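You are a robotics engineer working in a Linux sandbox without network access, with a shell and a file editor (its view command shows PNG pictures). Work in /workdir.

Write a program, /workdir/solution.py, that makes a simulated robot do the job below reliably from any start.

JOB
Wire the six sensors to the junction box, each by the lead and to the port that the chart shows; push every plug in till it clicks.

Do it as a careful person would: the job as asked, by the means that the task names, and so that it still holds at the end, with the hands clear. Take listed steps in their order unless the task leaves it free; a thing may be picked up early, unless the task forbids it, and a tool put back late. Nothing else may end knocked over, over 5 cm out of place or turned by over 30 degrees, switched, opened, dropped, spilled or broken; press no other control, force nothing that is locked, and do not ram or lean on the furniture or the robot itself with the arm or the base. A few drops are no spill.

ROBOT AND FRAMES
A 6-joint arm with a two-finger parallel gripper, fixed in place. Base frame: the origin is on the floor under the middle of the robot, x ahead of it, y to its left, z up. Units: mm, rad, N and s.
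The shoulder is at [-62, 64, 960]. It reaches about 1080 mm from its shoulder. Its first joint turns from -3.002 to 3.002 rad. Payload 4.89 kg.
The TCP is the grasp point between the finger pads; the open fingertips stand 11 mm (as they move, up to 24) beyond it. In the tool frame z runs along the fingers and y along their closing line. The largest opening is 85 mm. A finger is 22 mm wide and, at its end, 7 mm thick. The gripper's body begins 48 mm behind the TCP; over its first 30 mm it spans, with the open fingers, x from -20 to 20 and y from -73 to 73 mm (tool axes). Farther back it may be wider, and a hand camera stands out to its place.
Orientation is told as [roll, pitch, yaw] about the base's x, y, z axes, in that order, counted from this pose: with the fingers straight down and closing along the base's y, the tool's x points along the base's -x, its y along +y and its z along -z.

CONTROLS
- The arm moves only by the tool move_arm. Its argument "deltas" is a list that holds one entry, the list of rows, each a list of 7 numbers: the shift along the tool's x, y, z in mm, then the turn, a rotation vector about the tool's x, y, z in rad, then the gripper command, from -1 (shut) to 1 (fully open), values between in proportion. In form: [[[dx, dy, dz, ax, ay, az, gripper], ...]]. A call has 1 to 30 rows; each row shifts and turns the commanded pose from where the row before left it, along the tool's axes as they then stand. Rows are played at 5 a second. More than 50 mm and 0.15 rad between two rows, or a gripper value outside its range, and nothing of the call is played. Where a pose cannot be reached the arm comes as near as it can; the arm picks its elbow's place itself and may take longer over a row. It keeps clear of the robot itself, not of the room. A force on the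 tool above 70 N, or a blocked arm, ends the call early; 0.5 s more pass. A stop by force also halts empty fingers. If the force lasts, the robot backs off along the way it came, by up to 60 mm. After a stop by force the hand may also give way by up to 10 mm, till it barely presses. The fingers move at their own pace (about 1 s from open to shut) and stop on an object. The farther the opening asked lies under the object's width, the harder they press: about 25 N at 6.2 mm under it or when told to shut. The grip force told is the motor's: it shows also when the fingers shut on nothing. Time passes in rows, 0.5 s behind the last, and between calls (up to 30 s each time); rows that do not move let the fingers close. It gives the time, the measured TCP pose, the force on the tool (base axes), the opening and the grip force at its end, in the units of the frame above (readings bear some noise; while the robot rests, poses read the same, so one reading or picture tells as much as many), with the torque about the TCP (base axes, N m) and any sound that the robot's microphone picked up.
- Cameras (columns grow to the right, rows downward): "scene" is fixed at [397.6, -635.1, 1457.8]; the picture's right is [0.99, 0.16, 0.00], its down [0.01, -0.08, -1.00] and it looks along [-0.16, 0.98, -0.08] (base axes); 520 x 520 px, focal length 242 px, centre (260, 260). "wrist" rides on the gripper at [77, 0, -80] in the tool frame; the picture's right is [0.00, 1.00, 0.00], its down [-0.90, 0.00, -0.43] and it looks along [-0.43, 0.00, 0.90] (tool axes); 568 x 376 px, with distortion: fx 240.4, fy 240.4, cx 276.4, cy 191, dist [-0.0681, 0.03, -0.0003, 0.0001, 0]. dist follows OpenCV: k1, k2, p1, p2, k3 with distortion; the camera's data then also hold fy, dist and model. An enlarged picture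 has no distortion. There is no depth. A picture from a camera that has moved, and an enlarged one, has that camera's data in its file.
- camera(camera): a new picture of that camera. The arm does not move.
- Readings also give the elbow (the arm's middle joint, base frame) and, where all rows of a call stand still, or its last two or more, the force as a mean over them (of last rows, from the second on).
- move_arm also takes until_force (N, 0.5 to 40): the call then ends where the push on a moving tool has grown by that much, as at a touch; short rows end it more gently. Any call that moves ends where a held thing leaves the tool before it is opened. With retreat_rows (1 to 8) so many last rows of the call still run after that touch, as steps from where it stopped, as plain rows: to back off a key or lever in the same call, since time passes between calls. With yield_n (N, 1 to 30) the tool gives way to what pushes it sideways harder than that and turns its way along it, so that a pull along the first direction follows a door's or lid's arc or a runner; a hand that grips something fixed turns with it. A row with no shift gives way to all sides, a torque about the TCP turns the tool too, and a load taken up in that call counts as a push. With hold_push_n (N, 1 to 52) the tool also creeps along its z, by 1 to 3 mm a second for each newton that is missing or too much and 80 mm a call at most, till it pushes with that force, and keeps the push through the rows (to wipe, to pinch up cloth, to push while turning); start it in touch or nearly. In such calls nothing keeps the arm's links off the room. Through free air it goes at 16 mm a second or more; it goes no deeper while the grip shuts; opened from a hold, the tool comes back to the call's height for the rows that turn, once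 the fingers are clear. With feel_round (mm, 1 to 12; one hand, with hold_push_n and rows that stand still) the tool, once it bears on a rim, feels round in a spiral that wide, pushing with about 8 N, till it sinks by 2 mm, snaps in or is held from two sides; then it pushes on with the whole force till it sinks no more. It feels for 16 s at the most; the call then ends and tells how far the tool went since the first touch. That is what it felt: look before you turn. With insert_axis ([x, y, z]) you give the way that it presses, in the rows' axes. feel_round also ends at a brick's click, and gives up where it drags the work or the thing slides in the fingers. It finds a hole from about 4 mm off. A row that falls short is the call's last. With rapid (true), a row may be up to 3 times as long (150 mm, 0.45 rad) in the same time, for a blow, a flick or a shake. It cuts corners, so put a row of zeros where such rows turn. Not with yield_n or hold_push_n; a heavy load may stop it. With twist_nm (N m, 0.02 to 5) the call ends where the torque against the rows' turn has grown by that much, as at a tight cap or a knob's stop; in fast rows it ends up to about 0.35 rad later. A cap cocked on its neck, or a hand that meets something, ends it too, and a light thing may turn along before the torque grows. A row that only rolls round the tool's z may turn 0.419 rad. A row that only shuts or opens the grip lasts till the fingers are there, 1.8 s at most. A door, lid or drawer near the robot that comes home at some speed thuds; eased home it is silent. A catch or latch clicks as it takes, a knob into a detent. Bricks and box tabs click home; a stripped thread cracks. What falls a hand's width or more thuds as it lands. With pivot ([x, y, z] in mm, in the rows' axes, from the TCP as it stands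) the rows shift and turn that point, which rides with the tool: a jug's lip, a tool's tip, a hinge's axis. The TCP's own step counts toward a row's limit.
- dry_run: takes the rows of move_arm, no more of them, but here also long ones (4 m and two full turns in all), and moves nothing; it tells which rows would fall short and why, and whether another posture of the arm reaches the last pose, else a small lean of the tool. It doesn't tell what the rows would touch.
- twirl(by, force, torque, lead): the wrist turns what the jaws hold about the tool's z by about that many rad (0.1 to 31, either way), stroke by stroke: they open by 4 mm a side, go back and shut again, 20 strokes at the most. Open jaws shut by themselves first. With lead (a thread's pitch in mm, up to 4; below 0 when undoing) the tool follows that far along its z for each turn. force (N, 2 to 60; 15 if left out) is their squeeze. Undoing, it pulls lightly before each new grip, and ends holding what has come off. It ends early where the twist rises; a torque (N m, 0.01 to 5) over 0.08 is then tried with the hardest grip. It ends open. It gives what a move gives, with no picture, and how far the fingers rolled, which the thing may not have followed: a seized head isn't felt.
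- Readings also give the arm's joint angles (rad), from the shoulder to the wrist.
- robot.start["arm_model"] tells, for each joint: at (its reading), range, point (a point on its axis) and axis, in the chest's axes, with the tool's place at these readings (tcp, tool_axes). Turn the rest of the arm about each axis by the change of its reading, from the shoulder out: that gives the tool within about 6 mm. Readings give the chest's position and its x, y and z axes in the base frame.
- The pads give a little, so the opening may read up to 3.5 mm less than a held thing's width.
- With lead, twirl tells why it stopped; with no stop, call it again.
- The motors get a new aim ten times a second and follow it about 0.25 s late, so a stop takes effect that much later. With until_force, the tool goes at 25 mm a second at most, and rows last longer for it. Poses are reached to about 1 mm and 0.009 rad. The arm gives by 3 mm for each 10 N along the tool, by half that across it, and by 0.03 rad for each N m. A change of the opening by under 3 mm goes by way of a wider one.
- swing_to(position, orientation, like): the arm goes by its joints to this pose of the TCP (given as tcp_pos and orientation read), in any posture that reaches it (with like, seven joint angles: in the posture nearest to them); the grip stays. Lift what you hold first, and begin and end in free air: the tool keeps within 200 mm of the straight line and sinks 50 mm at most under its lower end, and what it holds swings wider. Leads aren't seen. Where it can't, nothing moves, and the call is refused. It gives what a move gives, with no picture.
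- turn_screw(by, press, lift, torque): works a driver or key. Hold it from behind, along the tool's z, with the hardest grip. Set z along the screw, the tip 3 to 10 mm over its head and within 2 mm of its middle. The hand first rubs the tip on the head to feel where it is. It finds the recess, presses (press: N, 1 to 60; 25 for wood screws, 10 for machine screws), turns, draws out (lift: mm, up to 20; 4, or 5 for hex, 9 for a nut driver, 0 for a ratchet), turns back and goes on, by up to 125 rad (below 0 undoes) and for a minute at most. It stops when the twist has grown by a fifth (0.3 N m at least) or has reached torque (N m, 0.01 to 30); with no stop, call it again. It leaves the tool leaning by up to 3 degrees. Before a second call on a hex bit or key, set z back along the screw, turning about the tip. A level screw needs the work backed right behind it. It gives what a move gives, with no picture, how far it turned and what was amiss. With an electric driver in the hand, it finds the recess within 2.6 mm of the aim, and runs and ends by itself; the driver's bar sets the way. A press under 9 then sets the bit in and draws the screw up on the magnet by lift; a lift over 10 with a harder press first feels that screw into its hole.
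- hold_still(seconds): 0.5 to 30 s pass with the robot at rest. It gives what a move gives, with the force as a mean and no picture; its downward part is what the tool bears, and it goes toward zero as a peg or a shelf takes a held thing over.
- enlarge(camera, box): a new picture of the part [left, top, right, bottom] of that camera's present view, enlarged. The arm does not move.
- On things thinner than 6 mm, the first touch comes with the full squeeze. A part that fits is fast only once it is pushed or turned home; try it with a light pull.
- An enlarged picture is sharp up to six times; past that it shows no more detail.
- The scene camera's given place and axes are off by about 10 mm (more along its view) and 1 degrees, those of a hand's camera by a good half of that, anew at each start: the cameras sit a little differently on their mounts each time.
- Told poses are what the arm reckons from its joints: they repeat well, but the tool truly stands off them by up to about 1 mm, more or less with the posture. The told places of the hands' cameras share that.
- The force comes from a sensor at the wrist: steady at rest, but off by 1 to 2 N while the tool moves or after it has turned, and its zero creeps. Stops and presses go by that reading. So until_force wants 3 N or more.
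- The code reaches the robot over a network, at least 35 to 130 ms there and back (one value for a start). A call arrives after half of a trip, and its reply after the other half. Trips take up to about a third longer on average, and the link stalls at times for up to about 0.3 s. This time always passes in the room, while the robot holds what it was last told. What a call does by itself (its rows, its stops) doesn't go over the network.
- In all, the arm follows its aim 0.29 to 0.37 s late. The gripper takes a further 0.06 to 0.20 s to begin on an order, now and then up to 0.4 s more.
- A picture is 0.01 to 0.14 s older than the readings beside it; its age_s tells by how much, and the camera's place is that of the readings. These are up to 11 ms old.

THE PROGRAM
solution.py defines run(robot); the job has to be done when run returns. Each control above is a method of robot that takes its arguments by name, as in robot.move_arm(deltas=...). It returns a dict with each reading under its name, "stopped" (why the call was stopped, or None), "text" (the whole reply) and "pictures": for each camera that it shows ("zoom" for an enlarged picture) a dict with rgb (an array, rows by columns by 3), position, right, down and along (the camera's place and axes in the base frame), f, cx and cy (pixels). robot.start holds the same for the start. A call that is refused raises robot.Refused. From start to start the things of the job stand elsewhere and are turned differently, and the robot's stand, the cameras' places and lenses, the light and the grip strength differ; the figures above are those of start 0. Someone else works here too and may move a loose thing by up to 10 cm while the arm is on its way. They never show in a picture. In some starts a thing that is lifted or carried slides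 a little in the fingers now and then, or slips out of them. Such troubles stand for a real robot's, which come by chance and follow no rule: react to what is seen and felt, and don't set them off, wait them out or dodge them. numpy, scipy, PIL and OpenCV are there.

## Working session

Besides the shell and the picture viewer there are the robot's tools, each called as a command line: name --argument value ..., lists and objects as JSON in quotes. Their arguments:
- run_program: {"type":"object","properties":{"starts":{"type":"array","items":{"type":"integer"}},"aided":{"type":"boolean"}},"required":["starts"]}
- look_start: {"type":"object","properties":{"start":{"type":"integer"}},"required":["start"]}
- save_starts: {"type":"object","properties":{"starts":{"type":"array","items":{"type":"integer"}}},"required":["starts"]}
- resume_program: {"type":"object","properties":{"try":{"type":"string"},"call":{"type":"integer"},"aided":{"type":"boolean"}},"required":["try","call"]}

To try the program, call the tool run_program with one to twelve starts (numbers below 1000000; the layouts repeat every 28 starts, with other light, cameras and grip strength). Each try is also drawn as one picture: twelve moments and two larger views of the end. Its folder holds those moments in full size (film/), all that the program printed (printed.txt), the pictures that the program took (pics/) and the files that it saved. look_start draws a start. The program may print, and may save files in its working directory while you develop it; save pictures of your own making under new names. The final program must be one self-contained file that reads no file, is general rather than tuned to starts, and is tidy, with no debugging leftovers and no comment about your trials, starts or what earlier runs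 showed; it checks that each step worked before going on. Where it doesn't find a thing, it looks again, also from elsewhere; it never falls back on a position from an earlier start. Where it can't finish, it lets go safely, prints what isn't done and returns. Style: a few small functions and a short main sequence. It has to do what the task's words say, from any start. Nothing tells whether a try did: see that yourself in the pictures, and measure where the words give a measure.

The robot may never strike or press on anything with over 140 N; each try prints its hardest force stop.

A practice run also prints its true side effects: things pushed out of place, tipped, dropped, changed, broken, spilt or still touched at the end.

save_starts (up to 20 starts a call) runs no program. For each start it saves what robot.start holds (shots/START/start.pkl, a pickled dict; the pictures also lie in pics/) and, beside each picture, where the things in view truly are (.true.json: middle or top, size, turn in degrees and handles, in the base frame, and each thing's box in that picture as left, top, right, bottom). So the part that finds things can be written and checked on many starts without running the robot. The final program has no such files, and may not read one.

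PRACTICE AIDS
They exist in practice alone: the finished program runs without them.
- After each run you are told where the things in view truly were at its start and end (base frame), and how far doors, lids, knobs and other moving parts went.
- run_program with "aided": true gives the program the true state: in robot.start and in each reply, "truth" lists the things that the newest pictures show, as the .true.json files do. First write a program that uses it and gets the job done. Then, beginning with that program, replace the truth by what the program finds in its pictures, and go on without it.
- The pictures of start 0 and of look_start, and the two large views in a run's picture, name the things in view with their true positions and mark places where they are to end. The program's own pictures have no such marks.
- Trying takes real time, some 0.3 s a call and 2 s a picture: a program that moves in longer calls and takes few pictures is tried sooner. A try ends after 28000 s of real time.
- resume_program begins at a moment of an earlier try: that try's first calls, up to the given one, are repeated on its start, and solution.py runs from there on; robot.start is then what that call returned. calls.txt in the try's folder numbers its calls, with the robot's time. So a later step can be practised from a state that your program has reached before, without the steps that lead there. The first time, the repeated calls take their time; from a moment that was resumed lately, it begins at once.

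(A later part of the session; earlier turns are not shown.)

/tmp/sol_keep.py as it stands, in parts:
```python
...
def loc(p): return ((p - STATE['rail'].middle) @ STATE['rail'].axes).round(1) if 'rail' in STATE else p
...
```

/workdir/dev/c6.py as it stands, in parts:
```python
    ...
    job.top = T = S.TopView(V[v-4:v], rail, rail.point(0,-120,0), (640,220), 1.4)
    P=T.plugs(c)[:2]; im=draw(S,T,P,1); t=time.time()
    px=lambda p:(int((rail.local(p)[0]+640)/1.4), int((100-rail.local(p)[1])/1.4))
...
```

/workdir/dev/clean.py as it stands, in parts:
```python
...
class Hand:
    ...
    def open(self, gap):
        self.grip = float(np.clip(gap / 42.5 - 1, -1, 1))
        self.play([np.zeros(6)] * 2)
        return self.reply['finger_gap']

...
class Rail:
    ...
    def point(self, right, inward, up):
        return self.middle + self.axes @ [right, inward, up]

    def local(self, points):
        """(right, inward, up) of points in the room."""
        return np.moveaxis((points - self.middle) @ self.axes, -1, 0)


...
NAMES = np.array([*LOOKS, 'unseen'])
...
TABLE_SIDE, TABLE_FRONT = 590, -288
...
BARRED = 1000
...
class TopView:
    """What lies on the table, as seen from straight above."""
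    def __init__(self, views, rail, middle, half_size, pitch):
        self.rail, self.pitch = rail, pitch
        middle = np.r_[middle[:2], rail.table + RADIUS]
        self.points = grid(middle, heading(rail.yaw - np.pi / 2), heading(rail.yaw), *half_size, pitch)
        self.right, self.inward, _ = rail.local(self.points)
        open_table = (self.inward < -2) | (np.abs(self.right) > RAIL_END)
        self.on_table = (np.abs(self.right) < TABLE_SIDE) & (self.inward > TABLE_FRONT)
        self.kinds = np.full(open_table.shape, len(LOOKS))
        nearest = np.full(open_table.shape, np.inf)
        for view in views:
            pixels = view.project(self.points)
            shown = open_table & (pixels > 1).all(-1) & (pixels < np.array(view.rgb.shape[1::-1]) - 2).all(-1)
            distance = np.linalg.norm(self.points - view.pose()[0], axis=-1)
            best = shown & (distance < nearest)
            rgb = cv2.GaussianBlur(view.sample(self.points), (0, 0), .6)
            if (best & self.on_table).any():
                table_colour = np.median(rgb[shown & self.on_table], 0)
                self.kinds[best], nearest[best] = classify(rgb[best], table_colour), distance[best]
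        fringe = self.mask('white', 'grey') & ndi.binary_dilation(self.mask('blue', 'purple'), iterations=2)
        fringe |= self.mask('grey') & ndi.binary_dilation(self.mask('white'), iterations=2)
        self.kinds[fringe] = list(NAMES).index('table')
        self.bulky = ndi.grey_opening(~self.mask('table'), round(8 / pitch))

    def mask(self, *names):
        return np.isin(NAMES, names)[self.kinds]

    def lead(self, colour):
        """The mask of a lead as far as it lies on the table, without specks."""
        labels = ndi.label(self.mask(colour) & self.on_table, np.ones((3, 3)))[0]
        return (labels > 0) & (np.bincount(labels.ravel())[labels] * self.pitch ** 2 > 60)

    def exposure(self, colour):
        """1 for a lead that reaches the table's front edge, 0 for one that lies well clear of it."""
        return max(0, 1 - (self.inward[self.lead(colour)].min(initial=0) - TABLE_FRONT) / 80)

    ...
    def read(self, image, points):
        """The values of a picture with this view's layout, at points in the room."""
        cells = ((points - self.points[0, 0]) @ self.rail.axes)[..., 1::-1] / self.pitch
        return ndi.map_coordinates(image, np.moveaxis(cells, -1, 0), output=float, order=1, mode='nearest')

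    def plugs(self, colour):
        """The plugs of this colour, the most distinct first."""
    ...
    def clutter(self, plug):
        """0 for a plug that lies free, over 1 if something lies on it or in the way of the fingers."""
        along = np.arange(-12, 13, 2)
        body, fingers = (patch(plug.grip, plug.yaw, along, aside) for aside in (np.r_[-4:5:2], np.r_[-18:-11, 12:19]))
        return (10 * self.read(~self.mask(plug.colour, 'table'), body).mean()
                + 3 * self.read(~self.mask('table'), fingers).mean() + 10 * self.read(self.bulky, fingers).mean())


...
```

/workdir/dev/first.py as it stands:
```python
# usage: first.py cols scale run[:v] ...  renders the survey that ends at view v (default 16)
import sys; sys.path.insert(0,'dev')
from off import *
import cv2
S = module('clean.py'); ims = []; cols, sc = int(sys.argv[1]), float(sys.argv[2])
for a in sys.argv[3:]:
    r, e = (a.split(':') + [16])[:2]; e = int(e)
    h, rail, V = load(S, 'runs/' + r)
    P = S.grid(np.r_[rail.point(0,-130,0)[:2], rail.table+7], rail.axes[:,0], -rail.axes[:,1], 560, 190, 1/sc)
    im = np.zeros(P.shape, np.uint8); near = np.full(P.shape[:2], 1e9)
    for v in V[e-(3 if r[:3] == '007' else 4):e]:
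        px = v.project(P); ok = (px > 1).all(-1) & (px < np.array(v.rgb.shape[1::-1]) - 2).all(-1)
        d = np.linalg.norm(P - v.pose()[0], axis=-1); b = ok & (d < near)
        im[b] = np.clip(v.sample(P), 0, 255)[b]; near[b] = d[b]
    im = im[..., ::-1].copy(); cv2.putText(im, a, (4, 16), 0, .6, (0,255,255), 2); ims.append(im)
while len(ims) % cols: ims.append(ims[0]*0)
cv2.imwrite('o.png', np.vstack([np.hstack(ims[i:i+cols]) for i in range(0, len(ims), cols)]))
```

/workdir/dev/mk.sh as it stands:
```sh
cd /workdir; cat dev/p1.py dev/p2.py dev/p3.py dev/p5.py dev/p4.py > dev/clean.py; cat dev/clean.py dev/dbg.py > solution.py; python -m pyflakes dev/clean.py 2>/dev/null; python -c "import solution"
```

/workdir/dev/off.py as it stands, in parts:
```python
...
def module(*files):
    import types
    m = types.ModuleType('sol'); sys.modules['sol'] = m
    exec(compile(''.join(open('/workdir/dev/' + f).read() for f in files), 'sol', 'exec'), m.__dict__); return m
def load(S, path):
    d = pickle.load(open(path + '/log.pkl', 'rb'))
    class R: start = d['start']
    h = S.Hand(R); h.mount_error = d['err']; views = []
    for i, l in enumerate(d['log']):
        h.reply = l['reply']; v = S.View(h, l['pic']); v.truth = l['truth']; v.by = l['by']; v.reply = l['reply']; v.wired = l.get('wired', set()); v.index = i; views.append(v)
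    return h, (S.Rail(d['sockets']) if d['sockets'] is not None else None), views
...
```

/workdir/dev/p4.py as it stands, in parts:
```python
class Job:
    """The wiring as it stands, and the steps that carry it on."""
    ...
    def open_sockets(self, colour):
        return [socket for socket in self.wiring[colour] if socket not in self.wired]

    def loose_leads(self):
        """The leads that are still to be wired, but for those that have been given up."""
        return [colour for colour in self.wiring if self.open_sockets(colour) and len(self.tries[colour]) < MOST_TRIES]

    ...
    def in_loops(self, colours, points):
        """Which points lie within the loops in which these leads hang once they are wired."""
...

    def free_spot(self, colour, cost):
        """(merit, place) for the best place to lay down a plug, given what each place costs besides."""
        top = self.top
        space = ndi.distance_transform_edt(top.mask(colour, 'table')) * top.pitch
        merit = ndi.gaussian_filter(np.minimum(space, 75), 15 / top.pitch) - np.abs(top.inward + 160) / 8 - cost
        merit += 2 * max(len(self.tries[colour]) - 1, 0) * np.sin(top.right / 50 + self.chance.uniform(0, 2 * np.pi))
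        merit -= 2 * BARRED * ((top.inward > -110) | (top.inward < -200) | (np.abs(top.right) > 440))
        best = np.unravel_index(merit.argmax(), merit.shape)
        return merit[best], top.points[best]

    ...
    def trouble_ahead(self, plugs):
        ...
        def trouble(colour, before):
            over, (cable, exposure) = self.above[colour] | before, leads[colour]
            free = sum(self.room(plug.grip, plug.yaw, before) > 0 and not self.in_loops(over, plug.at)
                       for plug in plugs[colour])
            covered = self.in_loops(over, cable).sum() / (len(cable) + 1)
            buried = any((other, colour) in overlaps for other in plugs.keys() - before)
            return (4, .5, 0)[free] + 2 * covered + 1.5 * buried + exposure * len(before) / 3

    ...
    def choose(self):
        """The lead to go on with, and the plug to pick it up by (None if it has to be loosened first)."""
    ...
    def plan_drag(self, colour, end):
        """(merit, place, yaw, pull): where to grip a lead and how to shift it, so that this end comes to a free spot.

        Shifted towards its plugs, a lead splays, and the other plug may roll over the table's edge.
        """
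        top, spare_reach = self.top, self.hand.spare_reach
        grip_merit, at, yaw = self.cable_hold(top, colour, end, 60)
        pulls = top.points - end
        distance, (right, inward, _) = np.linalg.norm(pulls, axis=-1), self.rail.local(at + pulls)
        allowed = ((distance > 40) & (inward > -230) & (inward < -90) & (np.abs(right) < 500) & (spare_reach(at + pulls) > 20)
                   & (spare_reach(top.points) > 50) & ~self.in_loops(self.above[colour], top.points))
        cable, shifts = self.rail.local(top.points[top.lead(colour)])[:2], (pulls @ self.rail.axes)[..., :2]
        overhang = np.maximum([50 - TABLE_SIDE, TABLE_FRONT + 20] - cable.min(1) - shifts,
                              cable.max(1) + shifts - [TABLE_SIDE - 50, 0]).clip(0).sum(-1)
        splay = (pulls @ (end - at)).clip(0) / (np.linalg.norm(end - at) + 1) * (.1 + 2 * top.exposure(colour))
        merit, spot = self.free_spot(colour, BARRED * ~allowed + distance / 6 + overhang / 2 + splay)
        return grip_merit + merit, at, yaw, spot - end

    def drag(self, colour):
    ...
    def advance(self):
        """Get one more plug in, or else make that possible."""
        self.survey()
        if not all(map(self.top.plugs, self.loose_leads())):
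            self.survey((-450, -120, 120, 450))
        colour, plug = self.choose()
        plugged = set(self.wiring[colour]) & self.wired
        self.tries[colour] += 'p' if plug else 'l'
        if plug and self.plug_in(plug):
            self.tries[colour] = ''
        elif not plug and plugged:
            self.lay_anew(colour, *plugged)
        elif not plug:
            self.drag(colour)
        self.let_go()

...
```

run_program --starts '[123,90,67,118,66,150]'

```text
start 123: the program ran to its end; ended at 1081 s after 433 calls; force stops 0; side effects: none; picture: runs/024_start123/film.png
truly, at the start (base frame, mm): red sensor lead middle [703.0, 459.0, 743.0]; red sensor plug middle [836.0, 421.0, 747.0], turned 85.0 degrees; red sensor plug middle [822.0, 467.0, 747.0], turned 20.0 degrees; yellow sensor lead middle [319.0, 519.0, 743.0]; yellow sensor plug middle [449.0, 541.0, 747.0], turned 111.0 degrees; yellow sensor plug middle [432.0, 588.0, 747.0], turned -69.0 degrees; blue sensor lead middle [51.0, 391.0, 743.0]; blue sensor plug middle [183.0, 385.0, 747.0], turned 99.0 degrees; blue sensor plug middle [175.0, 434.0, 747.0], turned 100.0 degrees; green sensor lead middle [177.0, 565.0, 743.0]; green sensor plug middle [46.0, 555.0, 747.0], turned -97.0 degrees; green sensor plug middle [51.0, 605.0, 747.0], turned -97.0 degrees; white sensor lead middle [445.0, 506.0, 745.0]; white sensor plug middle [318.0, 514.0, 747.0], turned -97.0 degrees; white sensor plug middle [325.0, 566.0, 747.0], turned -97.0 degrees; purple sensor lead middle [690.0, 522.0, 744.0]
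truly, at the end (base frame, mm): red sensor lead middle [210.0, 512.0, 762.0]; red sensor plug middle [350.0, 616.0, 785.0], turned 0.0 degrees; red sensor plug middle [75.0, 616.0, 785.0], turned 177.0 degrees; yellow sensor lead middle [207.0, 494.0, 757.0]; yellow sensor plug middle [270.0, 616.0, 785.0], turned 47.0 degrees; yellow sensor plug middle [135.0, 616.0, 785.0], turned -178.0 degrees; blue sensor lead middle [285.0, 519.0, 765.0]; blue sensor plug middle [195.0, 616.0, 785.0], turned 0.0 degrees; blue sensor plug middle [390.0, 616.0, 785.0], turned -2.0 degrees; green sensor lead middle [426.0, 505.0, 761.0]; green sensor plug middle [310.0, 616.0, 785.0], turned -71.0 degrees; green sensor plug middle [545.0, 616.0, 785.0], turned -180.0 degrees; white sensor lead middle [540.0, 502.0, 772.0]; white sensor plug middle [605.0, 616.0, 785.0], turned 0.0 degrees; white sensor plug middle [470.0, 616.0, 785.0], turned -180.0 degrees; purple sensor lead middle [546.0, 504.0, 761.0]
wired 12 steps 13 drag 1 fail 0 unplug 0 feel 0 pops 0 thuds 1

start 90: the program ran to its end; ended at 1123 s after 549 calls; force stops 0; side effects: sw white lead a on the floor; sw white lead b on the floor; picture: runs/024_start90/film.png
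truly, at the start (base frame, mm): red sensor lead middle [687.0, 434.0, 744.0]; red sensor plug middle [825.0, 431.0, 747.0], turned -84.0 degrees; red sensor plug middle [804.0, 477.0, 747.0], turned 100.0 degrees; yellow sensor lead middle [301.0, 542.0, 743.0]; yellow sensor plug middle [429.0, 573.0, 747.0], turned -65.0 degrees; yellow sensor plug middle [408.0, 619.0, 747.0], turned -66.0 degrees; blue sensor lead middle [114.0, 475.0, 743.0]; blue sensor plug middle [237.0, 430.0, 747.0], turned 81.0 degrees; blue sensor plug middle [245.0, 479.0, 747.0], turned 82.0 degrees; green sensor lead middle [166.0, 642.0, 743.0]; green sensor plug middle [44.0, 596.0, 747.0], turned -79.0 degrees; green sensor plug middle [35.0, 645.0, 747.0], turned -79.0 degrees; white sensor lead middle [531.0, 460.0, 745.0]; white sensor plug middle [401.0, 447.0, 747.0], turned 89.0 degrees; white sensor plug middle [403.0, 476.0, 747.0], turned 90.0 degrees; purple sensor lead middle [721.0, 562.0, 743.0]
truly, at the end (base frame, mm): red sensor lead middle [263.0, 562.0, 762.0]; red sensor plug middle [400.0, 666.0, 785.0], turned 177.0 degrees; red sensor plug middle [125.0, 666.0, 785.0], turned 172.0 degrees; yellow sensor lead middle [253.0, 544.0, 757.0]; yellow sensor plug middle [320.0, 666.0, 785.0], turned 130.0 degrees; yellow sensor plug middle [185.0, 666.0, 785.0], turned 178.0 degrees; blue sensor lead middle [341.0, 564.0, 763.0]; blue sensor plug middle [245.0, 666.0, 785.0], turned 139.0 degrees; blue sensor plug middle [440.0, 666.0, 785.0], turned 2.0 degrees; green sensor lead middle [477.0, 554.0, 762.0]; green sensor plug middle [360.0, 666.0, 785.0], turned -4.0 degrees; green sensor plug middle [595.0, 666.0, 785.0], turned -169.0 degrees; purple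 sensor lead middle [595.0, 554.0, 760.0]; purple sensor plug middle [480.0, 666.0, 785.0], turned -93.0 degrees; purple sensor plug middle [715.0, 666.0, 785.0], turned -3.0 degrees
Not done: 2 of the plugs of the white lead could not be put in.
wired 10 steps 20 drag 10 fail 9 unplug 0 feel 0 pops 0 thuds 3

start 67: the program ran to its end; ended at 1099 s after 433 calls; force stops 0; side effects: none; picture: runs/024_start67/film.png
truly, at the start (base frame, mm): red sensor lead middle [703.0, 459.0, 743.0]; red sensor plug middle [836.0, 421.0, 747.0], turned 85.0 degrees; yellow sensor lead middle [319.0, 519.0, 743.0]; yellow sensor plug middle [449.0, 541.0, 747.0], turned 111.0 degrees; yellow sensor plug middle [432.0, 588.0, 747.0], turned -69.0 degrees; blue sensor lead middle [51.0, 391.0, 743.0]; blue sensor plug middle [183.0, 385.0, 747.0], turned 99.0 degrees; blue sensor plug middle [175.0, 434.0, 747.0], turned 100.0 degrees; green sensor lead middle [177.0, 565.0, 743.0]; green sensor plug middle [46.0, 555.0, 747.0], turned -97.0 degrees; green sensor plug middle [51.0, 605.0, 747.0], turned -97.0 degrees; white sensor lead middle [445.0, 506.0, 745.0]; white sensor plug middle [318.0, 514.0, 747.0], turned -97.0 degrees; white sensor plug middle [325.0, 566.0, 747.0], turned -97.0 degrees; purple sensor lead middle [690.0, 522.0, 744.0]; purple sensor plug middle [565.0, 518.0, 747.0], turned 82.0 degrees
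truly, at the end (base frame, mm): red sensor lead middle [214.0, 512.0, 762.0]; red sensor plug middle [350.0, 616.0, 785.0], turned 77.0 degrees; red sensor plug middle [75.0, 616.0, 785.0], turned 168.0 degrees; yellow sensor lead middle [207.0, 494.0, 757.0]; yellow sensor plug middle [270.0, 616.0, 786.0], turned 19.0 degrees; yellow sensor plug middle [135.0, 616.0, 785.0], turned -179.0 degrees; blue sensor lead middle [285.0, 520.0, 768.0]; blue sensor plug middle [195.0, 616.0, 785.0], turned -180.0 degrees; blue sensor plug middle [390.0, 616.0, 785.0], turned 0.0 degrees; green sensor lead middle [425.0, 505.0, 760.0]; green sensor plug middle [310.0, 616.0, 785.0], turned -113.0 degrees; green sensor plug middle [545.0, 616.0, 785.0], turned -179.0 degrees; white sensor lead middle [541.0, 496.0, 768.0]; white sensor plug middle [605.0, 616.0, 785.0], turned -180.0 degrees; white sensor plug middle [470.0, 616.0, 785.0], turned -179.0 degrees; purple sensor lead middle [544.0, 504.0, 760.0]
wired 12 steps 13 drag 1 fail 0 unplug 0 feel 0 pops 0 thuds 1

start 118: the program ran to its end; ended at 1046 s after 415 calls; force stops 0; side effects: none; picture: runs/024_start118/film.png
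truly, at the start (base frame, mm): red sensor lead middle [687.0, 434.0, 744.0]; red sensor plug middle [825.0, 431.0, 747.0], turned -84.0 degrees; red sensor plug middle [804.0, 477.0, 747.0], turned 100.0 degrees; yellow sensor lead middle [301.0, 542.0, 743.0]; yellow sensor plug middle [429.0, 573.0, 747.0], turned -65.0 degrees; yellow sensor plug middle [408.0, 619.0, 747.0], turned -66.0 degrees; blue sensor lead middle [114.0, 475.0, 743.0]; blue sensor plug middle [237.0, 430.0, 747.0], turned 81.0 degrees; blue sensor plug middle [245.0, 479.0, 747.0], turned 82.0 degrees; green sensor lead middle [166.0, 642.0, 743.0]; green sensor plug middle [44.0, 596.0, 747.0], turned -79.0 degrees; green sensor plug middle [35.0, 645.0, 747.0], turned -79.0 degrees; white sensor lead middle [531.0, 460.0, 745.0]; white sensor plug middle [401.0, 447.0, 747.0], turned 89.0 degrees; white sensor plug middle [403.0, 476.0, 747.0], turned 90.0 degrees; purple sensor lead middle [721.0, 562.0, 743.0]
truly, at the end (base frame, mm): red sensor lead middle [261.0, 561.0, 763.0]; red sensor plug middle [400.0, 666.0, 785.0], turned 174.0 degrees; red sensor plug middle [125.0, 666.0, 785.0], turned 170.0 degrees; yellow sensor lead middle [252.0, 544.0, 758.0]; yellow sensor plug middle [320.0, 666.0, 785.0], turned 135.0 degrees; yellow sensor plug middle [185.0, 666.0, 785.0], turned 177.0 degrees; blue sensor lead middle [344.0, 550.0, 763.0]; blue sensor plug middle [245.0, 666.0, 785.0], turned 161.0 degrees; blue sensor plug middle [440.0, 666.0, 786.0], turned -173.0 degrees; green sensor lead middle [479.0, 553.0, 765.0]; green sensor plug middle [360.0, 666.0, 786.0], turned -7.0 degrees; green sensor plug middle [595.0, 666.0, 786.0], turned -60.0 degrees; white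 sensor lead middle [590.0, 543.0, 765.0]; white sensor plug middle [655.0, 666.0, 786.0], turned 166.0 degrees; white sensor plug middle [520.0, 666.0, 785.0], turned 177.0 degrees; purple sensor lead middle [594.0, 555.0, 761.0]
wired 12 steps 12 drag 0 fail 0 unplug 0 feel 0 pops 0 thuds 0

start 66: the program ran to its end; ended at 1186 s after 451 calls; force stops 0; side effects: none; picture: runs/024_start66/film.png
truly, at the start (base frame, mm): red sensor lead middle [622.0, 500.0, 747.0]; red sensor plug middle [737.0, 516.0, 747.0], turned 88.0 degrees; red sensor plug middle [739.0, 565.0, 747.0], turned 96.0 degrees; yellow sensor lead middle [301.0, 484.0, 743.0]; yellow sensor plug middle [436.0, 484.0, 747.0], turned -66.0 degrees; yellow sensor plug middle [415.0, 530.0, 747.0], turned -66.0 degrees; blue sensor lead middle [114.0, 407.0, 743.0]; blue sensor plug middle [245.0, 402.0, 747.0], turned 99.0 degrees; blue sensor plug middle [238.0, 451.0, 747.0], turned -82.0 degrees; green sensor lead middle [260.0, 588.0, 743.0]; green sensor plug middle [132.0, 559.0, 747.0], turned -89.0 degrees; green sensor plug middle [131.0, 609.0, 747.0], turned -89.0 degrees; white sensor lead middle [461.0, 457.0, 743.0]; white sensor plug middle [347.0, 392.0, 747.0], turned -72.0 degrees; white sensor plug middle [331.0, 439.0, 747.0], turned -71.0 degrees; purple sensor lead middle [701.0, 513.0, 743.0]
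truly, at the end (base frame, mm): red sensor lead middle [273.0, 514.0, 766.0]; red sensor plug middle [400.0, 616.0, 785.0], turned 178.0 degrees; red sensor plug middle [125.0, 616.0, 785.0], turned 167.0 degrees; yellow sensor lead middle [250.0, 494.0, 759.0]; yellow sensor plug middle [320.0, 616.0, 785.0], turned 169.0 degrees; yellow sensor plug middle [185.0, 616.0, 785.0], turned 180.0 degrees; blue sensor lead middle [345.0, 499.0, 758.0]; blue sensor plug middle [440.0, 616.0, 785.0], turned -53.0 degrees; blue sensor plug middle [245.0, 616.0, 785.0], turned -180.0 degrees; green sensor lead middle [475.0, 504.0, 762.0]; green sensor plug middle [360.0, 616.0, 785.0], turned -177.0 degrees; green sensor plug middle [595.0, 616.0, 785.0], turned -179.0 degrees; white sensor lead middle [590.0, 494.0, 760.0]; white sensor plug middle [520.0, 616.0, 785.0], turned -171.0 degrees; white sensor plug middle [655.0, 616.0, 785.0], turned 178.0 degrees; purple sensor lead middle [596.0, 504.0, 760.0]
wired 12 steps 14 drag 2 fail 0 unplug 0 feel 0 pops 0 thuds 0

start 150: the program ran to its end; ended at 1282 s after 516 calls; force stops 0; side effects: none; picture: runs/024_start150/film.png
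truly, at the start (base frame, mm): red sensor lead middle [622.0, 500.0, 747.0]; red sensor plug middle [737.0, 516.0, 747.0], turned 88.0 degrees; red sensor plug middle [739.0, 565.0, 747.0], turned 96.0 degrees; yellow sensor lead middle [301.0, 484.0, 743.0]; yellow sensor plug middle [436.0, 484.0, 747.0], turned -66.0 degrees; yellow sensor plug middle [415.0, 530.0, 747.0], turned -66.0 degrees; blue sensor lead middle [114.0, 407.0, 743.0]; blue sensor plug middle [245.0, 402.0, 747.0], turned 99.0 degrees; blue sensor plug middle [238.0, 451.0, 747.0], turned -82.0 degrees; green sensor lead middle [260.0, 588.0, 743.0]; green sensor plug middle [132.0, 559.0, 747.0], turned -89.0 degrees; green sensor plug middle [131.0, 609.0, 747.0], turned -89.0 degrees; white sensor lead middle [461.0, 457.0, 743.0]; white sensor plug middle [347.0, 392.0, 747.0], turned -72.0 degrees; white sensor plug middle [331.0, 439.0, 747.0], turned -71.0 degrees; purple sensor lead middle [701.0, 513.0, 743.0]
truly, at the end (base frame, mm): red sensor lead middle [271.0, 514.0, 762.0]; red sensor plug middle [400.0, 616.0, 785.0], turned 149.0 degrees; red sensor plug middle [125.0, 616.0, 785.0], turned -4.0 degrees; yellow sensor lead middle [242.0, 495.0, 760.0]; yellow sensor plug middle [320.0, 616.0, 785.0], turned 26.0 degrees; yellow sensor plug middle [185.0, 616.0, 785.0], turned 178.0 degrees; blue sensor lead middle [344.0, 499.0, 758.0]; blue sensor plug middle [440.0, 616.0, 785.0], turned -135.0 degrees; blue sensor plug middle [245.0, 616.0, 785.0], turned -2.0 degrees; green sensor lead middle [473.0, 504.0, 762.0]; green sensor plug middle [360.0, 616.0, 785.0], turned -17.0 degrees; green sensor plug middle [595.0, 616.0, 785.0], turned 180.0 degrees; white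 sensor lead middle [585.0, 493.0, 762.0]; white sensor plug middle [520.0, 616.0, 785.0], turned 1.0 degrees; white sensor plug middle [655.0, 616.0, 785.0], turned -179.0 degrees; purple sensor lead middle [591.0, 538.0, 765.0]
wired 12 steps 18 drag 4 fail 2 unplug 0 feel 0 pops 0 thuds 0
```

```bash
cd /workdir; grep "choose\|plan\|thud\|drag" runs/024_start90/events.txt | cut -c1-120 | head -16
```

```text
[v16 t41] choose  -> yellow +1[   7. -110.]/-65 s1.05 gap 85.1 Fmax 0.0
[v17 t58] plan [-255. -133.]
[v22 t135] choose  -> yellow +0[-225. -137.]/49 s1.14 gap 26.0 Fmax 0.0
[v28 t180] choose  -> red -1[ 385. -205.]/-81 s1.16 gap 26.4 Fmax 0.0
[v29 t197] plan [  64. -112.]
[v34 t280] choose  -> red +0[  19. -109.]/-69 s1.07 gap 26.0 Fmax 0.0
[v40 t326] choose  -> purple -1[173. -87.]/64 s1.15 gap 26.4 Fmax 0.0
[v41 t341] plan [ 215. -164.]
[v46 t409] choose  -> purple +0[ 173. -178.]/-79 s1.09 gap 26.0 Fmax 0.0
[v52 t459] choose  -> blue +1[-182. -252.]/-100 s1.15 gap 26.0 Fmax 0.0
[v53 t474] plan [  46. -179.]
[v58 t554] choose  -> blue +0[   8. -203.]/-116 s1.05 gap 26.0 Fmax 0.0
[v64 t605] choose  -> green +1[-386.  -37.]/101 s1.21 gap 26.4 Fmax 0.0
[v65 t620] plan [ -10. -183.]
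[v70 t704] choose  -> green +0[  31. -173.]/61 s1.17 gap 26.0 Fmax 0.0
[v76 t752] choose  -> white None gap 26.0 Fmax 0.0
```

```bash
cd /workdir && grep -A7 "v76 " runs/024_start90/events.txt | cut -c1-140 | head -9; python dev/first.py 2 0.62 024_start90:{16,34,46,52,58,64,70,76}
```

```text
[v76 t752] choose  -> white None gap 26.0 Fmax 0.0
[v77 t778]      drag [ 367.6 -208.5   28.1] F [-0.7 -0.2  0. ] gap 2.4 thud None 
[v77 t781] drag white -> True gap 2.4 Fmax 2.9
[v77 t784]      let_go [ 367.6 -208.    56. ] F [ 0.6 -0.4 -0.7] gap 26.4 thud, thud None 
[v89 t802] choose  -> white None gap 26.4 Fmax 0.0
[v89 t802] drag white -> False gap 26.4 Fmax 0.0
[v101 t822] choose  -> white None gap 26.4 Fmax 0.0
[v101 t822] drag white -> False gap 26.4 Fmax 0.0
```

View /workdir/o.png

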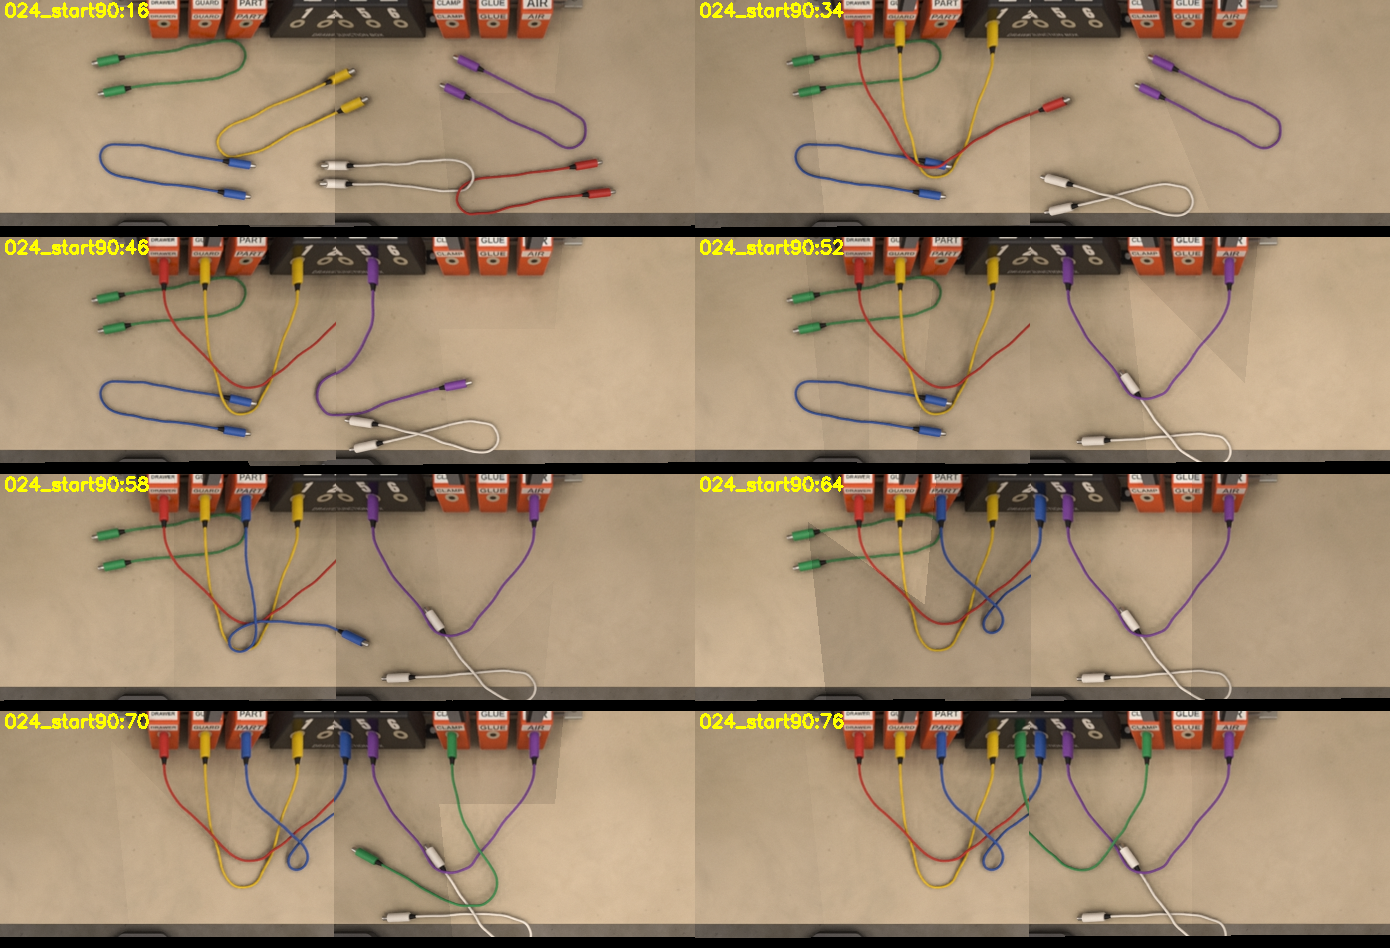

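```bash
cd /workdir && cat > dev/c11.py <<'E'
# offline choose at a logged survey: run:v ...
import sys; sys.path.insert(0,'dev')
from off import *
S = module('clean.py'); C = {}
W = {'red': (0, 5), 'yellow': (1, 3), 'blue': (2, 6), 'green': (9, 4), 'white': (10, 8), 'purple': (11, 7)}
for a in sys.argv[1:]:
    r, v = a.split(':'); v = int(v)
    if r not in C: C[r] = load(S, 'runs/' + r)
    h, rail, V = C[r]; job = S.Job(h, rail, W); job.wired = set(V[v-1].wired)
    for c in job.loose_leads(): job.above[c] = {o for o in W if not job.open_sockets(o)}
    job.top = T = S.TopView(V[v-4:v], rail, rail.point(0,-120,0), (640,220), 1.4)
    if hasattr(job, 'note_loops'): job.note_loops()
    c, p = job.choose(); loc = lambda p: rail.local(p)[:2].round().astype(int).tolist()
    print(a, '->', c, p and loc(p.at), '|', {c: ('%.1f' % T.exposure(c), ''.join(o[0] for o in job.above[c]), [(loc(p.at), round(float(T.clutter(p)), 1)) for p in T.plugs(c)[:2]]) for c in job.loose_leads() if T.exposure(c) > .5})
E
python dev/c11.py 024_start90:{40,52,76}
python - <<'E'
def sub(f, a, b):
    s = open(f).read(); assert s.count(a) == 1, (f, a, s.count(a)); open(f, 'w').write(s.replace(a, b))
sub('dev/p2.py', '''        self.kinds[fringe] = list(NAMES).index('table')
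''', '''        floor = self.mask('grey', 'black') & (self.inward < TABLE_FRONT + 6)
        self.kinds[fringe | floor] = list(NAMES).index('table')
''')
f = 'dev/p4.py'
sub(f, '''    def free_spot(self, colour, cost):''', '''    def note_loops(self):
        """A lead that lies wholly outside a loop cannot be under it."""
        for colour in self.loose_leads():
            cable = self.top.points[self.top.lead(colour)]
            self.above[colour] = {other for other in self.above[colour] if self.in_loops([other], cable).any()}

    def free_spot(self, colour, cost):''')
sub(f, '''        colour, plug = self.choose()
''', '''        self.note_loops()
        colour, plug = self.choose()
''')
sub(f, "exposure * len(before) / 3", "exposure ** 2 * len(before) / 1.5")
sub(f, '''        splay = (pulls @ (end - at)).clip(0) / (np.linalg.norm(end - at) + 1) * (.1 + 2 * top.exposure(colour))
        merit, spot = self.free_spot(colour, BARRED * ~allowed + distance / 6 + overhang / 2 + splay)
''', '''        splay = (pulls @ (end - at)).clip(0) / (np.linalg.norm(end - at) + 1)
        risk = (distance + 4 * splay) * (.15 + top.exposure(colour) / 2) + overhang / 2
        merit, spot = self.free_spot(colour, BARRED * ~allowed + risk)
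''')
sub('dev/c6.py', "    P=T.plugs(c)[:2]", "    job.note_loops(); P=T.plugs(c)[:2]")
E
sh dev/mk.sh; echo after; python dev/c11.py 024_start90:{16,28,40,52,76} 022_start95:{16,28,40} 018_start34:{40,52,76};  python dev/c6.py 022_start95:87:blue 016_start10:16:green 016_start8:16:red 018_start34:76:white 024_start90:76:white 017_start10:167:white 015_start3:16:red 015_start2:76:yellow
```

```text
024_start90:40 -> purple [173, -87] | {'blue': ('0.7', 'ry', [([-182, -253], 0.0), ([-173, -203], 0.2)]), 'white': ('1.0', 'ry', [([22, -232], 0.0), ([29, -277], 6.5)])}
024_start90:52 -> blue [-182, -253] | {'blue': ('0.7', 'pry', [([-182, -253], 0.0), ([-173, -203], 0.2)]), 'white': ('1.0', 'pry', [([81, -269], 2.4), ([141, -176], 0.2)])}
024_start90:76 -> white None | {'white': ('1.0', 'pygbr', [([82, -273], 5.8), ([140, -175], 0.2)])}
after
024_start90:16 -> yellow [7, -110] | {'red': ('1.0', '', [([406, -251], 0.0), ([385, -205], 0.0)]), 'blue': ('0.7', '', [([-174, -203], 0.5), ([-183, -252], 0.0)]), 'white': ('0.5', '', [([-18, -207], 0.0), ([-20, -236], 0.0)])}
024_start90:28 -> red [385, -205] | {'red': ('1.0', '', [([405, -251], 0.0), ([385, -205], 0.0)]), 'blue': ('0.7', 'y', [([-182, -253], 0.0), ([-174, -203], 0.4)]), 'white': ('0.9', '', [([-18, -270], 0.0), ([-18, -207], 0.0)])}
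024_start90:40 -> purple [173, -87] | {'blue': ('0.7', 'yr', [([-182, -253], 0.0), ([-173, -203], 0.2)]), 'white': ('1.0', '', [([22, -232], 0.0), ([29, -277], 0.0)])}
024_start90:52 -> white [81, -269] | {'blue': ('0.7', 'yr', [([-182, -253], 0.0), ([-173, -203], 0.2)]), 'white': ('1.0', 'p', [([81, -269], 0.0), ([141, -176], 0.2)])}
024_start90:76 -> white [82, -273] | {'white': ('1.0', 'gp', [([82, -273], 0.0), ([140, -175], 0.2)])}
022_start95:16 -> white [-49, -119] | {'blue': ('0.9', '', [([-194, -198], 0.0), ([-187, -247], 0.0)])}
022_start95:28 -> blue None | {'blue': ('0.9', 'y', [([-186, -250], 6.5)])}
022_start95:40 -> blue None | {'blue': ('0.8', 'y', [([-183, -235], 7.7)])}
018_start34:40 -> purple [173, -87] | {'blue': ('0.7', 'yr', [([-182, -253], 0.0), ([-174, -206], 0.6)]), 'white': ('1.0', '', [([16, -255], 0.2), ([8, -227], 0.2)])}
018_start34:52 -> white None | {'blue': ('0.7', 'yr', [([-182, -253], 0.0), ([-174, -206], 0.7)]), 'white': ('1.0', '', [([16, -255], 2.0), ([15, -232], 1.9)])}
018_start34:76 -> white None | {'white': ('1.0', '', [([12, -267], 6.1), ([16, -251], 6.8)])}
022_start95:87:blue clutter [7.35] merits [20] 0.3s
016_start10:16:green clutter [0.0, 0.0] merits [-3, 6] 0.4s
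016_start8:16:red clutter [0.0, 0.0] merits [22, 15] 0.3s
018_start34:76:white clutter [6.1, 6.78] merits [-5, 2] 0.6s
024_start90:76:white clutter [0.0, 0.23] merits [-36, -15] 0.5s
017_start10:167:white clutter [2.85, 4.21] merits [18, 6] 0.5s
015_start3:16:red clutter [0.0, 0.0] merits [-53, -57] 0.4s
015_start2:76:yellow clutter [0.49, 0.0] merits [-12, -44] 0.7s
```

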